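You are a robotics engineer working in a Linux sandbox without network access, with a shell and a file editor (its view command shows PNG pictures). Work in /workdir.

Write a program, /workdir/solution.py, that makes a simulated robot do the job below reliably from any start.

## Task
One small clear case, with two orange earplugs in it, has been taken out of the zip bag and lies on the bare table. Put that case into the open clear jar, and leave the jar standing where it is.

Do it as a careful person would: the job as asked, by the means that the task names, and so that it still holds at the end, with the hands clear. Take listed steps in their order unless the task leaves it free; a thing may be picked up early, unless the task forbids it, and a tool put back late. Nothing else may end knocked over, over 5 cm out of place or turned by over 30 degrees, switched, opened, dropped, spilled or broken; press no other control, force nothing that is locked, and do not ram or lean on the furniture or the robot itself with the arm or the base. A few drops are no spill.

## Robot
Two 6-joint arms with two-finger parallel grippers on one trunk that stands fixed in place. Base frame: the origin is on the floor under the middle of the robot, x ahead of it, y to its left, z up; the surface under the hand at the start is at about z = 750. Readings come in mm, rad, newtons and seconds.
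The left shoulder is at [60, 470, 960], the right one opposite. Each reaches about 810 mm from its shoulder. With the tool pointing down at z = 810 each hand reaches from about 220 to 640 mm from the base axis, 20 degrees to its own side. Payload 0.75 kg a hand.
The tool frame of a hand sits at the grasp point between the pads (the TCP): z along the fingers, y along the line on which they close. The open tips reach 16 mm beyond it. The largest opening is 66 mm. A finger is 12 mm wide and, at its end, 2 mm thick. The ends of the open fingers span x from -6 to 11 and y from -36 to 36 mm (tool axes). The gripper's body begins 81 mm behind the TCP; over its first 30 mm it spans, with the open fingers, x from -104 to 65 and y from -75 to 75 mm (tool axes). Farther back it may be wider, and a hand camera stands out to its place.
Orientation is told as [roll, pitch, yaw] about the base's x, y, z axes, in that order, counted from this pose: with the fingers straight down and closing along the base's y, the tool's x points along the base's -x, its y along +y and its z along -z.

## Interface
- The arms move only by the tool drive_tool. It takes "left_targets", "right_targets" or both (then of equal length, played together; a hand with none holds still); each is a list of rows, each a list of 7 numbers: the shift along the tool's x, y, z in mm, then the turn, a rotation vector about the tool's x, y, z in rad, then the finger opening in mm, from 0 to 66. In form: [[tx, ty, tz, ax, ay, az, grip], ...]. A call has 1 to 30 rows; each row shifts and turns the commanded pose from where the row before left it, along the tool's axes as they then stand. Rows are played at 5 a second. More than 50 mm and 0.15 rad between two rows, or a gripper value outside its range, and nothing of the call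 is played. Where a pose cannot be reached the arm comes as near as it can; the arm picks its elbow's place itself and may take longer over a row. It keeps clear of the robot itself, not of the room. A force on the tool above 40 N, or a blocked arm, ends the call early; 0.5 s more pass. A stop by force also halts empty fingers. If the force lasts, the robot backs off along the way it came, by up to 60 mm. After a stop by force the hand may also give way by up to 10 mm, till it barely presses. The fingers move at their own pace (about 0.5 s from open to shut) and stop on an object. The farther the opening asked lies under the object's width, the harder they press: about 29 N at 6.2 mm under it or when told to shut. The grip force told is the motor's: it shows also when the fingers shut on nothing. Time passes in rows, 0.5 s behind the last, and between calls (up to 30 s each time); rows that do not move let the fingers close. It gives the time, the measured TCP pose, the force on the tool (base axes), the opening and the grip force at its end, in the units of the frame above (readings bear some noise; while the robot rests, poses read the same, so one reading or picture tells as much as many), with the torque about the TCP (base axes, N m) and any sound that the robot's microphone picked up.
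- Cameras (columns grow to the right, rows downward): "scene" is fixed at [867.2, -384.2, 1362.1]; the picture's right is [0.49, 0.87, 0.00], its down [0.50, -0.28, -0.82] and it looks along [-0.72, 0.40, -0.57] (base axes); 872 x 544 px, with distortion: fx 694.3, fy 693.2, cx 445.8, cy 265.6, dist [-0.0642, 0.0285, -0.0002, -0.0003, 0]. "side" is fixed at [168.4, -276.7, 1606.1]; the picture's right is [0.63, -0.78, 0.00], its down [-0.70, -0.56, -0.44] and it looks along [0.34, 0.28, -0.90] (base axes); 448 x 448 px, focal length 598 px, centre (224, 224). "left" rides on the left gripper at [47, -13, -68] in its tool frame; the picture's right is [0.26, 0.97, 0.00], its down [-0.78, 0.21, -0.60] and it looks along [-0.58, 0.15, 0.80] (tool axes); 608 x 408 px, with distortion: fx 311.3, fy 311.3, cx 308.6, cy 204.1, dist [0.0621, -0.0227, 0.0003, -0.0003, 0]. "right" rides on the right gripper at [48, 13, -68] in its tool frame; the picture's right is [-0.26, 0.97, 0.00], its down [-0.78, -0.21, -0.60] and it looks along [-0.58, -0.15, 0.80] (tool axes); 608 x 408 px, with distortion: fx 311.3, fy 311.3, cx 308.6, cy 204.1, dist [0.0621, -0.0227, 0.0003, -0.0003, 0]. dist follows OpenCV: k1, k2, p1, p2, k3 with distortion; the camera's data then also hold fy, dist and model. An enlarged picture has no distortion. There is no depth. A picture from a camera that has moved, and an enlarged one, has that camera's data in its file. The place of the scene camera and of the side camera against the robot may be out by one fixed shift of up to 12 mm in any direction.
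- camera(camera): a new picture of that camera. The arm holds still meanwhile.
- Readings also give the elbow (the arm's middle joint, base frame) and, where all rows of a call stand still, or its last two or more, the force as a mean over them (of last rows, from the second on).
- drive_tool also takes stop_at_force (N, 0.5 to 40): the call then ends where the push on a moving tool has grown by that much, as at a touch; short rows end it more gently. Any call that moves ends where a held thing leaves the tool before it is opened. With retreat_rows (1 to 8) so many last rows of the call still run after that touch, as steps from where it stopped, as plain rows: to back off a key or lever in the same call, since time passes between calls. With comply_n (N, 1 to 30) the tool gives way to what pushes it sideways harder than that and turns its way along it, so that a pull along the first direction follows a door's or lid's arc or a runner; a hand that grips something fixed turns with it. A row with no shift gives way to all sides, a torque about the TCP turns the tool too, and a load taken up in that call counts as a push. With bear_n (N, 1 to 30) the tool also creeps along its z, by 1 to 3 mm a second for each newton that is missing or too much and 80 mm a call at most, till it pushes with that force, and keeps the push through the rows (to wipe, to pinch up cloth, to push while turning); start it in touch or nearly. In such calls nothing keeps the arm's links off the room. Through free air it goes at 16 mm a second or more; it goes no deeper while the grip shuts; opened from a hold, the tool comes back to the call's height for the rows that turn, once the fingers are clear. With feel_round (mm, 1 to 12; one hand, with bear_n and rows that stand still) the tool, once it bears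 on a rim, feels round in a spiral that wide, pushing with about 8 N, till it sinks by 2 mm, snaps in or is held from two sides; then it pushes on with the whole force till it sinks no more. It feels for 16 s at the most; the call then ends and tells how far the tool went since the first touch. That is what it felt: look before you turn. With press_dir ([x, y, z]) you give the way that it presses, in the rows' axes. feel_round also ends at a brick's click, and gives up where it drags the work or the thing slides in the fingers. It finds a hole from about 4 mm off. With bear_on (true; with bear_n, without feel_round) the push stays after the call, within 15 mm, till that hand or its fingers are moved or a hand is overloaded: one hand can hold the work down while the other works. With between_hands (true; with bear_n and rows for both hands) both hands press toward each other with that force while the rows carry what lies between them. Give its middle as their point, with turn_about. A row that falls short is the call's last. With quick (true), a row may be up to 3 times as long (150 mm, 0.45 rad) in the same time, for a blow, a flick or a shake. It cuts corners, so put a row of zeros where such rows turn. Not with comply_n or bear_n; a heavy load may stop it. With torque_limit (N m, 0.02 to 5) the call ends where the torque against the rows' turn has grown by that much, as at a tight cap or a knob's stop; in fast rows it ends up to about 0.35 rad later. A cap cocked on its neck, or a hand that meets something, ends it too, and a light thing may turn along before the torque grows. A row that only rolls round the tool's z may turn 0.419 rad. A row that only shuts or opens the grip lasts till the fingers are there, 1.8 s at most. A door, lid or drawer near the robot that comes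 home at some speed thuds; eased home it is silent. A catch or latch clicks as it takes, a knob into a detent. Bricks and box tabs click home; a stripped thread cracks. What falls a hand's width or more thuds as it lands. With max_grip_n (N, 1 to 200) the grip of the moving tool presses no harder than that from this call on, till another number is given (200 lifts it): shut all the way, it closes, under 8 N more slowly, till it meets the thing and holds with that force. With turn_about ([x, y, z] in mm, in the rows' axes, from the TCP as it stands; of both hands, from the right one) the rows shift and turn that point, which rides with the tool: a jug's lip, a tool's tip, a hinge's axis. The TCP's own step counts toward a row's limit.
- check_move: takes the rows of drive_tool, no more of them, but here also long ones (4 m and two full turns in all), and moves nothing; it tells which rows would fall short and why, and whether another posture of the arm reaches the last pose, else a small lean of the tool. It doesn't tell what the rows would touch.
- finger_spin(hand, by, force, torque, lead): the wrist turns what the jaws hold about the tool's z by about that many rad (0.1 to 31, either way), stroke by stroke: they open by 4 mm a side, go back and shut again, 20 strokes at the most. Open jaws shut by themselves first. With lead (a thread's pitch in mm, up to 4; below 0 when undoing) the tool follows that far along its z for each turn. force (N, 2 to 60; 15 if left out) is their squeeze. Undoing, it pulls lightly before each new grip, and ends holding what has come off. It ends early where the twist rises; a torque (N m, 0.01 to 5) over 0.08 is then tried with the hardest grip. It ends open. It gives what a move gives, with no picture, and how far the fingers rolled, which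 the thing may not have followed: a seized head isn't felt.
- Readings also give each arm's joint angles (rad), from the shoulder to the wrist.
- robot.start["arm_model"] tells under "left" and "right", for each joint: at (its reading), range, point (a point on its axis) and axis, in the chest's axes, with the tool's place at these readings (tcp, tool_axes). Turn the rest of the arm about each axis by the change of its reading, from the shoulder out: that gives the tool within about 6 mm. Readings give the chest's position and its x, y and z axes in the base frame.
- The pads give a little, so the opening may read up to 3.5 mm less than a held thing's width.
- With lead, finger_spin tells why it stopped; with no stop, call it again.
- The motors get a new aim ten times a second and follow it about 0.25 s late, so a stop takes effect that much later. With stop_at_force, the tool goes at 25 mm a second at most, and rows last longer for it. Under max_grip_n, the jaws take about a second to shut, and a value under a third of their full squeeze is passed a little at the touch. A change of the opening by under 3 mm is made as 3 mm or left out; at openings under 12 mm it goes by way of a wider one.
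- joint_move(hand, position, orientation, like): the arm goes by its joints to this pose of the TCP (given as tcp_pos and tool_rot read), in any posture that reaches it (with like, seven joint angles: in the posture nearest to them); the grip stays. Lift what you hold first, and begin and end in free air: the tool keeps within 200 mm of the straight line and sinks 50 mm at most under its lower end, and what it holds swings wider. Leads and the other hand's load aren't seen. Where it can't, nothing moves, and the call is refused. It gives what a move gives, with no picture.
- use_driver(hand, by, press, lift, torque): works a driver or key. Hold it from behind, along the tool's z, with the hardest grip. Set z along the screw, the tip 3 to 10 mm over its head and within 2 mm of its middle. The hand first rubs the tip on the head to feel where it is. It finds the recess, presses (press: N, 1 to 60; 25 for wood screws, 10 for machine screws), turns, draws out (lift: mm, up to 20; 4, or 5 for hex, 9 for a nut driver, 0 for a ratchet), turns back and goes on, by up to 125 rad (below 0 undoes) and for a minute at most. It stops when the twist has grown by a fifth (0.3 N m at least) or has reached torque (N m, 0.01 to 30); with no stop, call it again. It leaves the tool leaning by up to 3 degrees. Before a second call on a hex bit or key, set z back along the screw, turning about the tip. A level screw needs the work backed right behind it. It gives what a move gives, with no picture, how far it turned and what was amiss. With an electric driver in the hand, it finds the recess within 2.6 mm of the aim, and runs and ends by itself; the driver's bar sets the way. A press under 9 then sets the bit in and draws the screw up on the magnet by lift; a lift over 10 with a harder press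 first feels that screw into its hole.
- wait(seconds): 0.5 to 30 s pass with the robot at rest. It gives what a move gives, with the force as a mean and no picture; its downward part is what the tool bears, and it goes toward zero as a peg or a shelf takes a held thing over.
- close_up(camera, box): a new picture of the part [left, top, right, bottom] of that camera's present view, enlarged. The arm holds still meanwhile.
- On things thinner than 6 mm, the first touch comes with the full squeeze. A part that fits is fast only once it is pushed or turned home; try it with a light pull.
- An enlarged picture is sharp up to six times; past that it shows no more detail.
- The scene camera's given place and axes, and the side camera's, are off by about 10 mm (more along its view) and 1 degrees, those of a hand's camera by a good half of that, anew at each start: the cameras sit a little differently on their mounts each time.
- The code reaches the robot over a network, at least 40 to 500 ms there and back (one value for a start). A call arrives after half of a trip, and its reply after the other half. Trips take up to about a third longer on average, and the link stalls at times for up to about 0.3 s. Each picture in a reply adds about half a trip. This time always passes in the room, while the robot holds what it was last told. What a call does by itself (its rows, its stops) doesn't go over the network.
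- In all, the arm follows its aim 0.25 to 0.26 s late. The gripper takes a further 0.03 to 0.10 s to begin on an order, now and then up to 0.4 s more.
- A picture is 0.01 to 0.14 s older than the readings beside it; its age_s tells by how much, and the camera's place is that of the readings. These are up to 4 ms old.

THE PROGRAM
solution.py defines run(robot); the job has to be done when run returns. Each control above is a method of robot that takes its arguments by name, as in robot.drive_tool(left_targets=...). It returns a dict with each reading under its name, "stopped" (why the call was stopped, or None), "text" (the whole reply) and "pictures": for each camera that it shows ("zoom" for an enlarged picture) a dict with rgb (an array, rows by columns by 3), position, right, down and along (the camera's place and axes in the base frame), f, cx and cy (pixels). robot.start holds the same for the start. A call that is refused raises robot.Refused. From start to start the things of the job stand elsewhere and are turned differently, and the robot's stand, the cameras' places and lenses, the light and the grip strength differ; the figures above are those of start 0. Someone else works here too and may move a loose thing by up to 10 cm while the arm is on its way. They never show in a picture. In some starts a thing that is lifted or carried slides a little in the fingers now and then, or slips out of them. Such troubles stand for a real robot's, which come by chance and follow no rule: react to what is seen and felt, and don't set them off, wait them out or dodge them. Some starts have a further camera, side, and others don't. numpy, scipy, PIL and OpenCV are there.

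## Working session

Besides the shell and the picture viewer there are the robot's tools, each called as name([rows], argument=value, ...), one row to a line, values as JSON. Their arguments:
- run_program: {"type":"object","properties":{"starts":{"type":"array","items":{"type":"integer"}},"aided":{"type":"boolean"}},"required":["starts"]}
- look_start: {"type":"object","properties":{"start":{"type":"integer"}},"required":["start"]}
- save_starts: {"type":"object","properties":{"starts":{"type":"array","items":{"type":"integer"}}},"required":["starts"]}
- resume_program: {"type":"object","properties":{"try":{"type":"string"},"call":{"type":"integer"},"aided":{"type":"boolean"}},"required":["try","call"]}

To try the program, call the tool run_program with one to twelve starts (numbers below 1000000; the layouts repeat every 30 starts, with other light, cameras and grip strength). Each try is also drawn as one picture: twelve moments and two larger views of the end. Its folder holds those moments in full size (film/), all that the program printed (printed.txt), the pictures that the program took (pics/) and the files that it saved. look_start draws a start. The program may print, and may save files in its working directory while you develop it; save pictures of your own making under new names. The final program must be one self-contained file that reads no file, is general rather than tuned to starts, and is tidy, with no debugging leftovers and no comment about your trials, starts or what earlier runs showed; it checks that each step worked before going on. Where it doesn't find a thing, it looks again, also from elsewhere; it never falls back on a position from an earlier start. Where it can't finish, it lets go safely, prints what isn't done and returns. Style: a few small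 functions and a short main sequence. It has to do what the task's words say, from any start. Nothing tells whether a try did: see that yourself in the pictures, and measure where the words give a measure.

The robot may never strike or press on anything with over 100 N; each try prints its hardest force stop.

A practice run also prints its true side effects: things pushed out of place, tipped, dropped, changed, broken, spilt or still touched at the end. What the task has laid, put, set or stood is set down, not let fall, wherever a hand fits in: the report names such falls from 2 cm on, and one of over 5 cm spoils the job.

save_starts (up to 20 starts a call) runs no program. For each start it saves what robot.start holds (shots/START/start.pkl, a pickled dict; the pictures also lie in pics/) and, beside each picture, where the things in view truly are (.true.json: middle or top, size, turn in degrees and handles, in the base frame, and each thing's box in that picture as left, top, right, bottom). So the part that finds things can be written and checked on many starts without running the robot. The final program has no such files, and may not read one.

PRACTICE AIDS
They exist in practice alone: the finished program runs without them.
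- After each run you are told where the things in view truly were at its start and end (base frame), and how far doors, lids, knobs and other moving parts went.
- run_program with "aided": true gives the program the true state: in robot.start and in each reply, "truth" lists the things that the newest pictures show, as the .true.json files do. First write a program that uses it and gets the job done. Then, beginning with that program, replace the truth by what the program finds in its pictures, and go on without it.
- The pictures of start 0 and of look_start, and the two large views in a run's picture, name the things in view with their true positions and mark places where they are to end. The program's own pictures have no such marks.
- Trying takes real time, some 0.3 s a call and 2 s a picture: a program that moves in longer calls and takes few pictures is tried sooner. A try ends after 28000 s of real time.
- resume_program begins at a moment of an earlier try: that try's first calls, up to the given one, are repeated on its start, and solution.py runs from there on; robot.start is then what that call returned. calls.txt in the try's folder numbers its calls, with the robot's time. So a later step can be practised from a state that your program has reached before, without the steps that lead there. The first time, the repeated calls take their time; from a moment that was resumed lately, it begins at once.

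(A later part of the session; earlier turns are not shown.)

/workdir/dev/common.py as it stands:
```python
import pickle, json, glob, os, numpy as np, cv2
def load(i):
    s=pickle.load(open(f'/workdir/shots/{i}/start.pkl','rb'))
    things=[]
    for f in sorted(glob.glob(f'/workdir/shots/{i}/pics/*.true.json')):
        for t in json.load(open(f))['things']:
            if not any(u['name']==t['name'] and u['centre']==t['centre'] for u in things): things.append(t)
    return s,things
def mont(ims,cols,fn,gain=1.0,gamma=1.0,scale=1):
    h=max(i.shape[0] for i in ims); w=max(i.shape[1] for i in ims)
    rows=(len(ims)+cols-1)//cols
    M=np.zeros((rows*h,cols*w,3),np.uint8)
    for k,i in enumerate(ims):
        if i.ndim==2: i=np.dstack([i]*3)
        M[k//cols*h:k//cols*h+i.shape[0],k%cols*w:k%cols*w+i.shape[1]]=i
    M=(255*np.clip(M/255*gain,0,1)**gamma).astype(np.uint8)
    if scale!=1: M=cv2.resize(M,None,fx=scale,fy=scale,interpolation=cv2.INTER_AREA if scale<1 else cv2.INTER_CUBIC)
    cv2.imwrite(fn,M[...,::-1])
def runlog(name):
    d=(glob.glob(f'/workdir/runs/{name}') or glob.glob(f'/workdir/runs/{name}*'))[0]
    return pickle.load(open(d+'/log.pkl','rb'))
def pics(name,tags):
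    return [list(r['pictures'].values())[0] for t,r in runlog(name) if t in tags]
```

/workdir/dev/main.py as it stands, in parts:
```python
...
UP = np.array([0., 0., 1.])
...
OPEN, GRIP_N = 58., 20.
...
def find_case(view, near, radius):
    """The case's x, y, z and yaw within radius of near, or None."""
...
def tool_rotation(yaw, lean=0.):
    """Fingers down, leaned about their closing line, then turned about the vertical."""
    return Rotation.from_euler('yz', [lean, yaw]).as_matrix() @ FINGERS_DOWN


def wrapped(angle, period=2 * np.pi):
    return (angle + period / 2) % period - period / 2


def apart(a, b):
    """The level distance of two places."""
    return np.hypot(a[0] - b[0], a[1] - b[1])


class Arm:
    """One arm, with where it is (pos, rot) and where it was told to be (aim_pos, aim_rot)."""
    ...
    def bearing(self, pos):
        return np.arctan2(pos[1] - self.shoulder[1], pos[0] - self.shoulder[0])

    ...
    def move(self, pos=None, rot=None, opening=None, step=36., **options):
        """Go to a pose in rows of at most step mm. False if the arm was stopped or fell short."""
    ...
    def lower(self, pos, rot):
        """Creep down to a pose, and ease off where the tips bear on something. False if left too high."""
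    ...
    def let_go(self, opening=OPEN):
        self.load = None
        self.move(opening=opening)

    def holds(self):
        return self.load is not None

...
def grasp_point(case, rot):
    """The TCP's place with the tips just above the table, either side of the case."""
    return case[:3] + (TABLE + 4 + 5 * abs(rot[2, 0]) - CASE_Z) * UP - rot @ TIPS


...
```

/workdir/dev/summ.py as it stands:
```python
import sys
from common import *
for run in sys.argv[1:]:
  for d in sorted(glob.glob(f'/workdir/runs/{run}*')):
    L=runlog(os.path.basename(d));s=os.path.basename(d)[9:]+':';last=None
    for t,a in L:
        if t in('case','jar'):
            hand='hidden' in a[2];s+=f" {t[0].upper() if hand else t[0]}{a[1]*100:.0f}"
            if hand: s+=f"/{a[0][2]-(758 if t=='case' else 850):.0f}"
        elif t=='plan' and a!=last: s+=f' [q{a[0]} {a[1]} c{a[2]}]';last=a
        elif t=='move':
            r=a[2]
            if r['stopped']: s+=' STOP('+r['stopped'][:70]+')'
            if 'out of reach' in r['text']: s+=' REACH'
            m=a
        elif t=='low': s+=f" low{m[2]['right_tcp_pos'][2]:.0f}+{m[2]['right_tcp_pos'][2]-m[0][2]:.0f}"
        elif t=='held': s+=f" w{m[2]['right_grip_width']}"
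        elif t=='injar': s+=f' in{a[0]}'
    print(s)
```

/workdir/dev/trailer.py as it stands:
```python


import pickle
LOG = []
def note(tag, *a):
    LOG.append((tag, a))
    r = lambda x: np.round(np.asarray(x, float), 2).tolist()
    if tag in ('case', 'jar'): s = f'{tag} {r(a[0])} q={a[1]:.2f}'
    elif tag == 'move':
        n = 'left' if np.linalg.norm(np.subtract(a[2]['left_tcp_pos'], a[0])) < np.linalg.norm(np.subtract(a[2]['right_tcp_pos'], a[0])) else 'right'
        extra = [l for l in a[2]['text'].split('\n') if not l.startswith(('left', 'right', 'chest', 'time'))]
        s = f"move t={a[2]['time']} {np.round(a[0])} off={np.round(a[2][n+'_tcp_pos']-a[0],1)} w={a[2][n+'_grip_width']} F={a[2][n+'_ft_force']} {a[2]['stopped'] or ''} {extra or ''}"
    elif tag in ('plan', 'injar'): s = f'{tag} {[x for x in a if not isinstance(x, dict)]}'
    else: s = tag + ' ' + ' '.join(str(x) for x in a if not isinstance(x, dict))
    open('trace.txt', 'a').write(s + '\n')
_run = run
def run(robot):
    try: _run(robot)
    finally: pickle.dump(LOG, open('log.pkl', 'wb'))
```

run_program(starts=[6009,6042,6076,6114,6125,6176,6209,6220])

```text
start 6009: the program ran to its end; ended at 77 s after 44 calls; force stops 0; side effects: none; picture: runs/015_start6009/film.png
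truly, at the start (base frame, mm): earplug case middle [405.0, -71.0, 755.0], turned -164.0 degrees; knobbed jar middle [505.0, -48.0, 800.0], turned -160.0 degrees; case lid middle [405.0, -71.0, 765.0], turned to -0.0 degrees (shut 0.0, open 170.0); earplug middle [399.0, -74.0, 757.0], turned -71.0 degrees; earplug middle [411.0, -68.0, 757.0], turned 109.0 degrees; jar lid middle [350.0, 110.0, 772.0], turned 180.0 degrees; case lid middle [596.0, -50.0, 784.0], turned to -0.0 degrees (shut 0.0, open 170.0); earplug middle [589.0, -52.0, 775.0], turned -79.0 degrees; earplug case middle [596.0, -50.0, 773.0], turned -172.0 degrees; earplug middle [602.0, -48.0, 775.0], turned 101.0 degrees; case lid middle [594.0, -13.0, 784.0], turned to -0.0 degrees (shut 0.0, open 170.0); case lid middle [595.0, -46.0, 766.0], turned to -0.0 degrees (shut 0.0, open 170.0); earplug middle [595.0, -19.0, 775.0], turned 3.0 degrees; earplug middle [596.0, -53.0, 758.0], turned 3.0 degrees; earplug case middle [594.0, -13.0, 773.0], turned -90.0 degrees; earplug middle [593.0, -6.0, 775.0], turned -177.0 degrees
truly, at the end (base frame, mm): earplug case middle [506.0, -50.0, 757.0], turned -159.0 degrees; knobbed jar middle [505.0, -48.0, 800.0], turned -160.0 degrees; case lid middle [454.0, 422.0, 769.0], turned to -0.0 degrees (shut 0.0, open 170.0); spare case middle [454.0, 422.0, 759.0], turned -83.0 degrees; sorting tray middle [480.0, 380.0, 761.0], turned -88.0 degrees; jar lid middle [350.0, 110.0, 772.0], turned 180.0 degrees
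truly, parts that move: case lid turns from 0 (shut) to 170 (open) degrees: -0 at the start, -0 to -0 on the way, -0 at the end; case lid turns from 0 (shut) to 170 (open) degrees: -0 at the start, -0 to -0 on the way, -0 at the end; case lid turns from 0 (shut) to 170 (open) degrees: -0 at the start, -0 to -0 on the way, -0 at the end; case lid turns from 0 (shut) to 170 (open) degrees: -0 at the start, -0 to -0 on the way, -0 at the end; case lid turns from 0 (shut) to 170 (open) degrees: -0 at the start, -0 to -0 on the way, -0 at the end; case lid turns from 0 (shut) to 170 (open) degrees: -0 at the start, -0 to -0 on the way, -0 at the end; case lid turns from 0 (shut) to 170 (open) degrees: -0 at the start, -0 to -0 on the way, -0 at the end; case lid turns from 0 (shut) to 170 (open) degrees: -0 at the start, -0 to -0 on the way, -0 at the end
The case is in the jar.

start 6042: the program ran to its end; ended at 156 s after 70 calls; force stops 0; side effects: none; picture: runs/015_start6042/film.png
truly, at the start (base frame, mm): earplug case middle [392.0, -74.0, 755.0], turned -133.0 degrees; knobbed jar middle [505.0, -48.0, 800.0], turned -160.0 degrees; jar lid middle [350.0, 110.0, 772.0], turned 180.0 degrees; case lid middle [392.0, -74.0, 765.0], turned to -0.0 degrees (shut 0.0, open 170.0); earplug middle [396.0, -69.0, 757.0], turned 140.0 degrees; earplug middle [388.0, -80.0, 757.0], turned -40.0 degrees; case lid middle [594.0, -13.0, 784.0], turned to -0.0 degrees (shut 0.0, open 170.0); earplug middle [593.0, -6.0, 775.0], turned -177.0 degrees; earplug middle [595.0, -19.0, 775.0], turned 3.0 degrees; earplug case middle [594.0, -13.0, 773.0], turned -90.0 degrees; case lid middle [453.0, 342.0, 769.0], turned to -0.0 degrees (shut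 0.0, open 170.0); case lid middle [594.0, -9.0, 766.0], turned to -0.0 degrees (shut 0.0, open 170.0); earplug middle [586.0, -11.0, 758.0], turned -81.0 degrees; case lid middle [596.0, -50.0, 784.0], turned to -0.0 degrees (shut 0.0, open 170.0); earplug middle [589.0, -52.0, 775.0], turned -79.0 degrees; spare case middle [453.0, 342.0, 759.0], turned -96.0 degrees
truly, at the end (base frame, mm): earplug case middle [506.0, -46.0, 764.0], turned 64.0 degrees; knobbed jar middle [505.0, -48.0, 800.0], turned -160.0 degrees; case lid middle [454.0, 422.0, 769.0], turned to -0.0 degrees (shut 0.0, open 170.0); case lid middle [453.0, 342.0, 769.0], turned to -0.0 degrees (shut 0.0, open 170.0); spare case middle [454.0, 422.0, 759.0], turned -83.0 degrees; spare case middle [453.0, 342.0, 759.0], turned -96.0 degrees; sorting tray middle [480.0, 380.0, 761.0], turned -88.0 degrees; case lid middle [507.0, 418.0, 769.0], turned to -0.0 degrees (shut 0.0, open 170.0); case lid middle [505.0, 335.0, 769.0], turned to -0.0 degrees (shut 0.0, open 170.0); spare case middle [507.0, 418.0, 759.0], turned -92.0 degrees; spare case middle [505.0, 335.0, 759.0], turned -87.0 degrees; jar lid middle [350.0, 110.0, 772.0], turned 180.0 degrees
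truly, parts that move: case lid turns from 0 (shut) to 170 (open) degrees: -0 at the start, -0 to -0 on the way, -0 at the end; case lid turns from 0 (shut) to 170 (open) degrees: -0 at the start, -0 to -0 on the way, -0 at the end; case lid turns from 0 (shut) to 170 (open) degrees: -0 at the start, -0 to -0 on the way, -0 at the end; case lid turns from 0 (shut) to 170 (open) degrees: -0 at the start, -0 to -0 on the way, -0 at the end; case lid turns from 0 (shut) to 170 (open) degrees: -0 at the start, -0 to -0 on the way, -0 at the end; case lid turns from 0 (shut) to 170 (open) degrees: -0 at the start, -0 to -0 on the way, -0 at the end; case lid turns from 0 (shut) to 170 (open) degrees: -0 at the start, -0 to -0 on the way, -0 at the end; case lid turns from 0 (shut) to 170 (open) degrees: -0 at the start, -0 to -0 on the way, -0 at the end
The case is in the jar.

start 6076: the program ran to its end; ended at 75 s after 44 calls; force stops 0; side effects: none; picture: runs/015_start6076/film.png
truly, at the start (base frame, mm): earplug case middle [393.0, -125.0, 755.0], turned -38.0 degrees; knobbed jar middle [505.0, -148.0, 800.0], turned -160.0 degrees; jar lid middle [350.0, 10.0, 772.0], turned 180.0 degrees; case lid middle [393.0, -125.0, 765.0], turned to -0.0 degrees (shut 0.0, open 170.0); case lid middle [453.0, 242.0, 769.0], turned to -0.0 degrees (shut 0.0, open 170.0); earplug middle [387.0, -122.0, 757.0], turned -125.0 degrees; earplug middle [399.0, -129.0, 757.0], turned 55.0 degrees; spare case middle [453.0, 242.0, 759.0], turned -96.0 degrees; case lid middle [505.0, 235.0, 769.0], turned to -0.0 degrees (shut 0.0, open 170.0); spare case middle [505.0, 235.0, 759.0], turned -87.0 degrees; sorting tray middle [480.0, 280.0,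 761.0], turned -88.0 degrees; case lid middle [454.0, 322.0, 769.0], turned to -0.0 degrees (shut 0.0, open 170.0); spare case middle [454.0, 322.0, 759.0], turned -83.0 degrees; case lid middle [594.0, -113.0, 784.0], turned to -0.0 degrees (shut 0.0, open 170.0); earplug middle [593.0, -106.0, 775.0], turned -177.0 degrees; case lid middle [507.0, 318.0, 769.0], turned to -0.0 degrees (shut 0.0, open 170.0)
truly, at the end (base frame, mm): earplug case middle [498.0, -149.0, 757.0], turned 14.0 degrees; knobbed jar middle [505.0, -148.0, 800.0], turned -160.0 degrees; case lid middle [454.0, 322.0, 769.0], turned to -0.0 degrees (shut 0.0, open 170.0); spare case middle [454.0, 322.0, 759.0], turned -83.0 degrees; case lid middle [453.0, 242.0, 769.0], turned to -0.0 degrees (shut 0.0, open 170.0); case lid middle [507.0, 318.0, 769.0], turned to -0.0 degrees (shut 0.0, open 170.0); spare case middle [453.0, 242.0, 759.0], turned -96.0 degrees; sorting tray middle [480.0, 280.0, 761.0], turned -88.0 degrees; spare case middle [507.0, 318.0, 759.0], turned -92.0 degrees; case lid middle [505.0, 235.0, 769.0], turned to -0.0 degrees (shut 0.0, open 170.0); spare case middle [505.0, 235.0, 759.0], turned -87.0 degrees; spare zip bag middle [477.0, 553.0, 751.0]; case lid middle [498.0, -150.0, 767.0], turned to -0.0 degrees (shut 0.0, open 170.0); earplug middle [492.0, -153.0, 759.0], turned -73.0 degrees; earplug middle [503.0, -149.0, 759.0], turned 106.0 degrees
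truly, parts that move: case lid turns from 0 (shut) to 170 (open) degrees: -0 at the start, -0 to -0 on the way, -0 at the end; case lid turns from 0 (shut) to 170 (open) degrees: -0 at the start, -0 to -0 on the way, -0 at the end; case lid turns from 0 (shut) to 170 (open) degrees: -0 at the start, -0 to -0 on the way, -0 at the end; case lid turns from 0 (shut) to 170 (open) degrees: -0 at the start, -0 to -0 on the way, -0 at the end; case lid turns from 0 (shut) to 170 (open) degrees: -0 at the start, -0 to -0 on the way, -0 at the end; case lid turns from 0 (shut) to 170 (open) degrees: -0 at the start, -0 to -0 on the way, -0 at the end; case lid turns from 0 (shut) to 170 (open) degrees: -0 at the start, -0 to -0 on the way, -0 at the end; case lid turns from 0 (shut) to 170 (open) degrees: -0 at the start, -0 to -0 on the way, -0 at the end
The case is in the jar.

start 6114: the program ran to its end; ended at 78 s after 43 calls; force stops 0; side effects: none; picture: runs/015_start6114/film.png
truly, at the start (base frame, mm): earplug case middle [402.0, -36.0, 755.0], turned -149.0 degrees; knobbed jar middle [505.0, -48.0, 800.0], turned -160.0 degrees; jar lid middle [350.0, 110.0, 772.0], turned 180.0 degrees; case lid middle [402.0, -36.0, 765.0], turned to -0.0 degrees (shut 0.0, open 170.0); earplug middle [407.0, -32.0, 757.0], turned 124.0 degrees; earplug middle [397.0, -40.0, 757.0], turned -56.0 degrees; case lid middle [453.0, 342.0, 769.0], turned to -0.0 degrees (shut 0.0, open 170.0); spare case middle [453.0, 342.0, 759.0], turned -96.0 degrees; case lid middle [594.0, -13.0, 784.0], turned to -0.0 degrees (shut 0.0, open 170.0); earplug middle [593.0, -6.0, 775.0], turned -177.0 degrees; earplug middle [595.0, -20.0, 775.0], turned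 3.0 degrees; earplug case middle [594.0, -13.0, 773.0], turned -90.0 degrees; case lid middle [594.0, -9.0, 766.0], turned to -0.0 degrees (shut 0.0, open 170.0); earplug middle [586.0, -11.0, 758.0], turned -81.0 degrees; case lid middle [596.0, -50.0, 784.0], turned to -0.0 degrees (shut 0.0, open 170.0); earplug middle [589.0, -52.0, 775.0], turned -80.0 degrees
truly, at the end (base frame, mm): earplug case middle [506.0, -46.0, 757.0], turned -160.0 degrees; knobbed jar middle [505.0, -48.0, 800.0], turned -160.0 degrees; case lid middle [453.0, 342.0, 769.0], turned to -0.0 degrees (shut 0.0, open 170.0); case lid middle [454.0, 422.0, 769.0], turned to -0.0 degrees (shut 0.0, open 170.0); spare case middle [453.0, 342.0, 759.0], turned -96.0 degrees; spare case middle [454.0, 422.0, 759.0], turned -83.0 degrees; sorting tray middle [480.0, 380.0, 761.0], turned -88.0 degrees; case lid middle [505.0, 335.0, 769.0], turned to -0.0 degrees (shut 0.0, open 170.0); spare case middle [505.0, 335.0, 759.0], turned -87.0 degrees; jar lid middle [350.0, 110.0, 772.0], turned 180.0 degrees
truly, parts that move: case lid turns from 0 (shut) to 170 (open) degrees: -0 at the start, -0 to -0 on the way, -0 at the end; case lid turns from 0 (shut) to 170 (open) degrees: -0 at the start, -0 to -0 on the way, -0 at the end; case lid turns from 0 (shut) to 170 (open) degrees: -0 at the start, -0 to -0 on the way, -0 at the end; case lid turns from 0 (shut) to 170 (open) degrees: -0 at the start, -0 to -0 on the way, -0 at the end; case lid turns from 0 (shut) to 170 (open) degrees: -0 at the start, -0 to -0 on the way, -0 at the end; case lid turns from 0 (shut) to 170 (open) degrees: -0 at the start, -0 to -0 on the way, -0 at the end; case lid turns from 0 (shut) to 170 (open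) degrees: -0 at the start, -0 to -0 on the way, -0 at the end; case lid turns from 0 (shut) to 170 (open) degrees: -0 at the start, -0 to -0 on the way, -0 at the end
The case is in the jar.

start 6125: the program ran to its end; ended at 74 s after 46 calls; force stops 0; side effects: none; picture: runs/015_start6125/film.png
truly, at the start (base frame, mm): earplug case middle [461.0, -208.0, 755.0], turned -70.0 degrees; knobbed jar middle [505.0, -98.0, 800.0], turned -160.0 degrees; jar lid middle [350.0, 60.0, 772.0], turned 180.0 degrees; case lid middle [461.0, -208.0, 765.0], turned to -0.0 degrees (shut 0.0, open 170.0); earplug middle [458.0, -202.0, 757.0], turned -157.0 degrees; case lid middle [453.0, 292.0, 769.0], turned to -0.0 degrees (shut 0.0, open 170.0); earplug middle [464.0, -214.0, 757.0], turned 23.0 degrees; spare case middle [453.0, 292.0, 759.0], turned -96.0 degrees; case lid middle [594.0, -63.0, 784.0], turned to -0.0 degrees (shut 0.0, open 170.0); earplug middle [593.0, -56.0, 775.0], turned -177.0 degrees; earplug middle [595.0, -70.0, 775.0], turned 3.0 degrees; earplug case middle [594.0, -63.0, 773.0], turned -90.0 degrees; case lid middle [505.0, 285.0, 769.0], turned to -0.0 degrees (shut 0.0, open 170.0); case lid middle [594.0, -59.0, 766.0], turned to -0.0 degrees (shut 0.0, open 170.0); case lid middle [596.0, -100.0, 784.0], turned to -0.0 degrees (shut 0.0, open 170.0); earplug middle [586.0, -61.0, 758.0], turned -81.0 degrees
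truly, at the end (base frame, mm): earplug case middle [506.0, -99.0, 757.0], turned -119.0 degrees; knobbed jar middle [505.0, -98.0, 800.0], turned -160.0 degrees; case lid middle [454.0, 372.0, 769.0], turned to -0.0 degrees (shut 0.0, open 170.0); spare case middle [454.0, 372.0, 759.0], turned -83.0 degrees; case lid middle [453.0, 292.0, 769.0], turned to -0.0 degrees (shut 0.0, open 170.0); spare case middle [453.0, 292.0, 759.0], turned -96.0 degrees; case lid middle [507.0, 368.0, 769.0], turned to -0.0 degrees (shut 0.0, open 170.0); sorting tray middle [480.0, 330.0, 761.0], turned -88.0 degrees; spare case middle [507.0, 368.0, 759.0], turned -92.0 degrees; case lid middle [505.0, 285.0, 769.0], turned to -0.0 degrees (shut 0.0, open 170.0); spare case middle [505.0, 285.0, 759.0], turned -87.0 degrees; spare zip bag middle [477.0, 603.0, 751.0]
truly, parts that move: case lid turns from 0 (shut) to 170 (open) degrees: -0 at the start, -0 to -0 on the way, -0 at the end; case lid turns from 0 (shut) to 170 (open) degrees: -0 at the start, -0 to -0 on the way, -0 at the end; case lid turns from 0 (shut) to 170 (open) degrees: -0 at the start, -0 to -0 on the way, -0 at the end; case lid turns from 0 (shut) to 170 (open) degrees: -0 at the start, -0 to -0 on the way, -0 at the end; case lid turns from 0 (shut) to 170 (open) degrees: -0 at the start, -0 to -0 on the way, -0 at the end; case lid turns from 0 (shut) to 170 (open) degrees: -0 at the start, -0 to -0 on the way, -0 at the end; case lid turns from 0 (shut) to 170 (open) degrees: -0 at the start, -0 to -0 on the way, -0 at the end; case lid turns from 0 (shut) to 170 (open) degrees: -0 at the start, -0 to -0 on the way, -0 at the end
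The case is in the jar.

start 6176: the program ran to its end; ended at 81 s after 42 calls; force stops 0; side effects: none; picture: runs/015_start6176/film.png
truly, at the start (base frame, mm): earplug case middle [493.0, -158.0, 755.0], turned -20.0 degrees; knobbed jar middle [505.0, -48.0, 800.0], turned -160.0 degrees; jar lid middle [350.0, 110.0, 772.0], turned 180.0 degrees; case lid middle [594.0, -13.0, 784.0], turned to -0.0 degrees (shut 0.0, open 170.0); earplug middle [593.0, -6.0, 775.0], turned -177.0 degrees; earplug middle [595.0, -20.0, 775.0], turned 3.0 degrees; earplug case middle [594.0, -13.0, 773.0], turned -90.0 degrees; case lid middle [596.0, -50.0, 784.0], turned to -0.0 degrees (shut 0.0, open 170.0); earplug middle [589.0, -52.0, 775.0], turned -80.0 degrees; case lid middle [594.0, -9.0, 766.0], turned to -0.0 degrees (shut 0.0, open 170.0); earplug middle [586.0, -11.0, 758.0], turned -81.0 degrees; case lid middle [493.0, -158.0, 765.0], turned to -0.0 degrees (shut 0.0, open 170.0); earplug middle [486.0, -157.0, 757.0], turned -107.0 degrees; earplug case middle [596.0, -50.0, 773.0], turned -172.0 degrees; earplug middle [602.0, -49.0, 775.0], turned 101.0 degrees; earplug case middle [594.0, -10.0, 756.0], turned -174.0 degrees
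truly, at the end (base frame, mm): earplug case middle [508.0, -45.0, 757.0], turned -24.0 degrees; knobbed jar middle [505.0, -48.0, 800.0], turned -160.0 degrees; case lid middle [453.0, 342.0, 769.0], turned to -0.0 degrees (shut 0.0, open 170.0); case lid middle [454.0, 422.0, 769.0], turned to -0.0 degrees (shut 0.0, open 170.0); spare case middle [453.0, 342.0, 759.0], turned -96.0 degrees; spare case middle [454.0, 422.0, 759.0], turned -83.0 degrees; sorting tray middle [480.0, 380.0, 761.0], turned -88.0 degrees; case lid middle [507.0, 418.0, 769.0], turned to -0.0 degrees (shut 0.0, open 170.0); case lid middle [505.0, 335.0, 769.0], turned to -0.0 degrees (shut 0.0, open 170.0); spare case middle [507.0, 418.0, 759.0], turned -92.0 degrees; spare case middle [505.0, 335.0, 759.0], turned -87.0 degrees; jar lid middle [350.0, 110.0, 772.0], turned 180.0 degrees
truly, parts that move: case lid turns from 0 (shut) to 170 (open) degrees: -0 at the start, -0 to -0 on the way, -0 at the end; case lid turns from 0 (shut) to 170 (open) degrees: -0 at the start, -0 to -0 on the way, -0 at the end; case lid turns from 0 (shut) to 170 (open) degrees: -0 at the start, -0 to -0 on the way, -0 at the end; case lid turns from 0 (shut) to 170 (open) degrees: -0 at the start, -0 to -0 on the way, -0 at the end; case lid turns from 0 (shut) to 170 (open) degrees: -0 at the start, -0 to -0 on the way, -0 at the end; case lid turns from 0 (shut) to 170 (open) degrees: -0 at the start, -0 to -0 on the way, -0 at the end; case lid turns from 0 (shut) to 170 (open) degrees: -0 at the start, -0 to -0 on the way, -0 at the end; case lid turns from 0 (shut) to 170 (open) degrees: -0 at the start, -0 to -0 on the way, -0 at the end
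The case is in the jar.

start 6209: the program ran to its end; ended at 81 s after 46 calls; force stops 0; side effects: none; picture: runs/015_start6209/film.png
truly, at the start (base frame, mm): earplug case middle [537.0, -151.0, 755.0], turned 124.0 degrees; knobbed jar middle [605.0, -48.0, 800.0], turned -160.0 degrees; jar lid middle [450.0, 110.0, 772.0], turned 180.0 degrees; case lid middle [537.0, -151.0, 765.0], turned to -0.0 degrees (shut 0.0, open 170.0); earplug middle [532.0, -146.0, 757.0], turned -143.0 degrees; earplug middle [541.0, -156.0, 757.0], turned 37.0 degrees; earplug middle [689.0, -52.0, 775.0], turned -80.0 degrees; case lid middle [696.0, -50.0, 784.0], turned to -0.0 degrees (shut 0.0, open 170.0); case lid middle [605.0, 335.0, 769.0], turned to -0.0 degrees (shut 0.0, open 170.0); case lid middle [694.0, -13.0, 784.0], turned to -0.0 degrees (shut 0.0, open 170.0); earplug case middle [696.0, -50.0, 773.0], turned -172.0 degrees; earplug middle [693.0, -6.0, 775.0], turned -177.0 degrees
truly, at the end (base frame, mm): earplug case middle [607.0, -40.0, 757.0], turned 60.0 degrees; knobbed jar middle [605.0, -48.0, 800.0], turned -160.0 degrees; sorting tray middle [580.0, 380.0, 761.0], turned -88.0 degrees; case lid middle [605.0, 335.0, 769.0], turned to -0.0 degrees (shut 0.0, open 170.0); jar lid middle [450.0, 110.0, 772.0], turned 180.0 degrees; spare case middle [605.0, 335.0, 759.0], turned -87.0 degrees
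truly, parts that move: case lid turns from 0 (shut) to 170 (open) degrees: -0 at the start, -0 to -0 on the way, -0 at the end; case lid turns from 0 (shut) to 170 (open) degrees: -0 at the start, -0 to -0 on the way, -0 at the end; case lid turns from 0 (shut) to 170 (open) degrees: -0 at the start, -0 to -0 on the way, -0 at the end; case lid turns from 0 (shut) to 170 (open) degrees: -0 at the start, -0 to -0 on the way, -0 at the end; case lid turns from 0 (shut) to 170 (open) degrees: -0 at the start, -0 to -0 on the way, -0 at the end; case lid turns from 0 (shut) to 170 (open) degrees: -0 at the start, -0 to -0 on the way, -0 at the end; case lid turns from 0 (shut) to 170 (open) degrees: -0 at the start, -0 to -0 on the way, -0 at the end; case lid turns from 0 (shut) to 170 (open) degrees: -0 at the start, -0 to -0 on the way, -0 at the end
The case is in the jar.

start 6220: the program ran to its end; ended at 72 s after 43 calls; force stops 0; side effects: none; picture: runs/015_start6220/film.png
truly, at the start (base frame, mm): earplug case middle [483.0, -236.0, 755.0], turned -81.0 degrees; knobbed jar middle [505.0, -98.0, 800.0], turned -160.0 degrees; jar lid middle [350.0, 60.0, 772.0], turned 180.0 degrees; case lid middle [483.0, -236.0, 765.0], turned to -0.0 degrees (shut 0.0, open 170.0); earplug middle [481.0, -230.0, 757.0], turned -168.0 degrees; earplug middle [485.0, -243.0, 757.0], turned 12.0 degrees; case lid middle [453.0, 292.0, 769.0], turned to -0.0 degrees (shut 0.0, open 170.0); case lid middle [594.0, -63.0, 784.0], turned to -0.0 degrees (shut 0.0, open 170.0); spare case middle [453.0, 292.0, 759.0], turned -96.0 degrees; earplug middle [593.0, -56.0, 775.0], turned -177.0 degrees; earplug middle [595.0, -70.0, 775.0],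 turned 3.0 degrees; earplug case middle [594.0, -63.0, 773.0], turned -90.0 degrees
truly, at the end (base frame, mm): earplug case middle [507.0, -99.0, 757.0], turned -120.0 degrees; knobbed jar middle [505.0, -98.0, 800.0], turned -160.0 degrees; case lid middle [454.0, 372.0, 769.0], turned to -0.0 degrees (shut 0.0, open 170.0); spare case middle [454.0, 372.0, 759.0], turned -83.0 degrees; case lid middle [453.0, 292.0, 769.0], turned to -0.0 degrees (shut 0.0, open 170.0); spare case middle [453.0, 292.0, 759.0], turned -96.0 degrees; sorting tray middle [480.0, 330.0, 761.0], turned -88.0 degrees; case lid middle [505.0, 285.0, 769.0], turned to -0.0 degrees (shut 0.0, open 170.0); spare case middle [505.0, 285.0, 759.0], turned -87.0 degrees; spare zip bag middle [477.0, 603.0, 751.0]
truly, parts that move: case lid turns from 0 (shut) to 170 (open) degrees: -0 at the start, -0 to -0 on the way, -0 at the end; case lid turns from 0 (shut) to 170 (open) degrees: -0 at the start, -0 to -0 on the way, -0 at the end; case lid turns from 0 (shut) to 170 (open) degrees: -0 at the start, -0 to -0 on the way, -0 at the end; case lid turns from 0 (shut) to 170 (open) degrees: -0 at the start, -0 to -0 on the way, -0 at the end; case lid turns from 0 (shut) to 170 (open) degrees: -0 at the start, -0 to -0 on the way, -0 at the end; case lid turns from 0 (shut) to 170 (open) degrees: -0 at the start, -0 to -0 on the way, -0 at the end; case lid turns from 0 (shut) to 170 (open) degrees: -0 at the start, -0 to -0 on the way, -0 at the end; case lid turns from 0 (shut) to 170 (open) degrees: -0 at the start, -0 to -0 on the way, -0 at the end
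The case is in the jar.
```

```bash
cd /workdir/dev && python summ.py 015; python show.py all 015_start6042
```

```text
6009: j53 c81 [q1s0.0 25 c30] C75/13 j53 c82 C79/10 C85/8 low779+3 w36.0 J68/-2 J61/-3 J52/2 J61/2 J71/2 in30
6042: j52 c83 [q0s0.2 20 c20] C81/7 j52 c32 j59 c76 [q0s0.0 20 c14] C83/6 C86/4 low774+7 w34.5 J67/-7 STOP(stopped in row 1 (right hand): the held thing left the tool; the comma) j52 c77 [q2s0.0 25 c25] C76/2 j52 c77 [q1s0.0 25 c39] C76/-1 C80/-2 low768+6 w35.9 J60/-8 J58/-7 J46/-1 J57/-4 J74/-4 in28
6076: j57 c83 [q1s0.0 20 c21] C84/6 j58 c84 C86/5 C90/3 low774+5 w36.1 J66/-4 J65/-4 J56/0 J58/-0 J72/-1 in32
6114: j59 c77 [q1s0.0 30 c44] C77/7 j59 c65 [q1s0.0 25 c46] C83/5 C88/3 low774+4 w36.0 J58/-5 J52/-5 J46/2 J54/0 J79/-0 in32
6125: j58 c77 [q3s0.0 20 c19] C82/2 j58 c77 C82/1 C86/0 low771+7 w36.1 J64/-8 J66/-6 J65/-6 J57/-2 J62/-3 J75/-2 in31
6176: j51 c81 [q2s0.0 20 c3] C84/2 j52 c81 [q2s0.0 20 c4] C85/2 C86/0 low772+3 w34.5 J65/-8 J62/-7 J51/-1 J60/-2 J81/-3 in34
6209: j60 c91 [q3s-0.2 20 c31] C83/6 j60 c91 [q3s-0.2 20 c34] C84/5 C89/4 low777+7 w36.3 J67/-0 J53/1 J38/2 J50/-2 J64/-0 in31
6220: j52 c79 [q2s0.0 10 c0] C80/3 j51 c80 [q3s0.0 10 c15] C83/1 C89/0 low770+4 w36.1 J59/-10 J51/-9 J47/-2 J51/-4 J75/-3 in32
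```

View /workdir/dev/m.png

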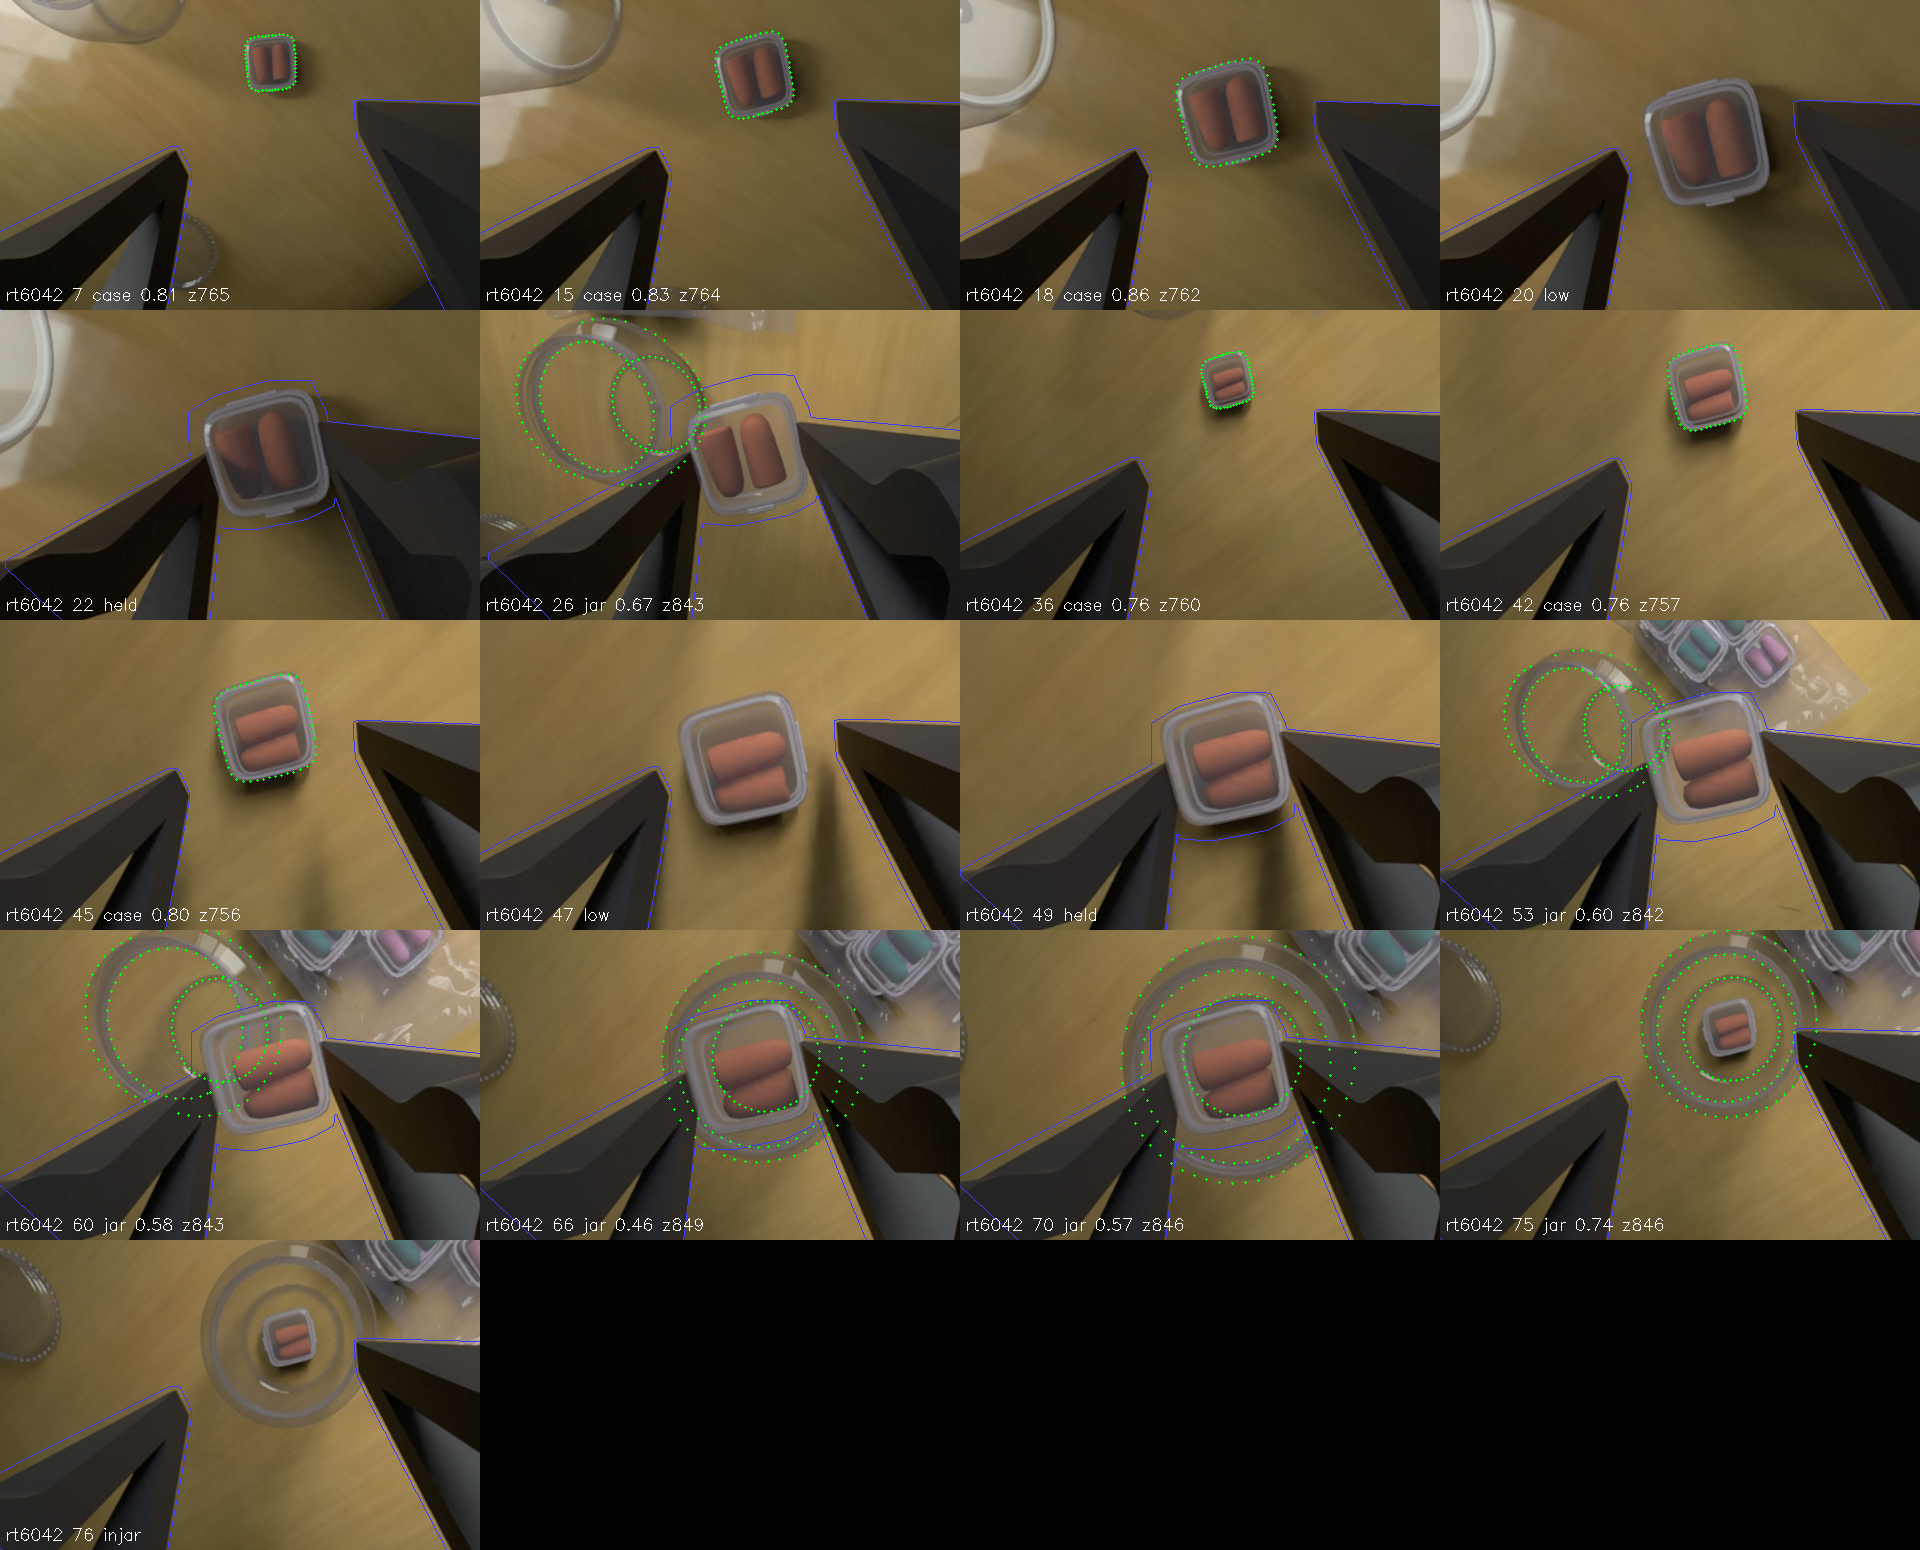

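```bash
cd /workdir/dev && cat > inject2.py <<'E'


# practice only: lose the case at awkward places, to run the recovery
_look, _run2, _pick = Arm.look, run, pick
ST = dict(mode=None, n=0, used=False)
def look(self):
    if self.holds() and self.pos[2] > 860 and not ST['used'] and ST['mode'][0] == 'drop':
        ST['n'] += 1
        if ST['n'] == ST['mode'][1]:
            ST['used'] = True
            self.move(self.aim_pos + self.rot @ ST['mode'][2] + 8 * UP, step=10)
            self.move(opening=50); self.move(opening=0)
            note('DROPPED')
    return _look(self)
Arm.look = look
def pick(arm, case, rot):
    if ST['mode'][0] != 'edge' or ST['used']: return _pick(arm, case, rot)
    ST['used'] = True
    yaw = min((case[3] + k * np.pi / 2 for k in range(4)), key=lambda y: abs(wrapped(y - arm.bearing(case))))
    rot = tool_rotation(yaw, np.radians(-42))
    arm.move(grasp_point(case, rot) - rot @ [-15, 0, 160], rot, OPEN)
    case = find_case(arm.look(), case, 140)
    _pick(arm, case, rot)
    rot = tool_rotation(yaw, np.radians(40))
    spot_ = np.r_[case[:2], 768.] + rot @ [0, 0, -11]
    arm.move(spot_ + 100 * UP, rot); arm.move(spot_ + 30 * UP, step=10); arm.lower(spot_, rot)
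    arm.move(opening=40); arm.let_go()
    note('DROPPED')
    arm.move(arm.aim_pos - 70 * rot[:, 2], step=8)
    return False
def run(robot):
    c = min((t for t in robot.start['truth'] if t['name'] == 'earplug case'), key=lambda t: t['centre'][0])['centre']
    ST['mode'] = MODES[min(MODES, key=lambda k: apart(k, c))]
    print('mode', ST['mode'])
    _run2(robot)
MODES = {(421, -247): ('drop', 2, [0, 0, 0]), (402, -210): ('drop', 2, [10, 8, 0]), (459, -280): ('edge',), (450, -207): ('drop', 2, [0, -8, 0]),
         (385, -249): ('edge',), (426, -251): ('drop', 2, [25, -5, 0]), (456, -276): ('drop', 1, [0, 0, 0]), (530, -188): ('drop', 2, [0, -5, 0]), (537, -151): ('drop', 1, [0, 0, 0])}
E
cat main.py trailer.py inject2.py > ../solution.py
```

```text
(no output)
```

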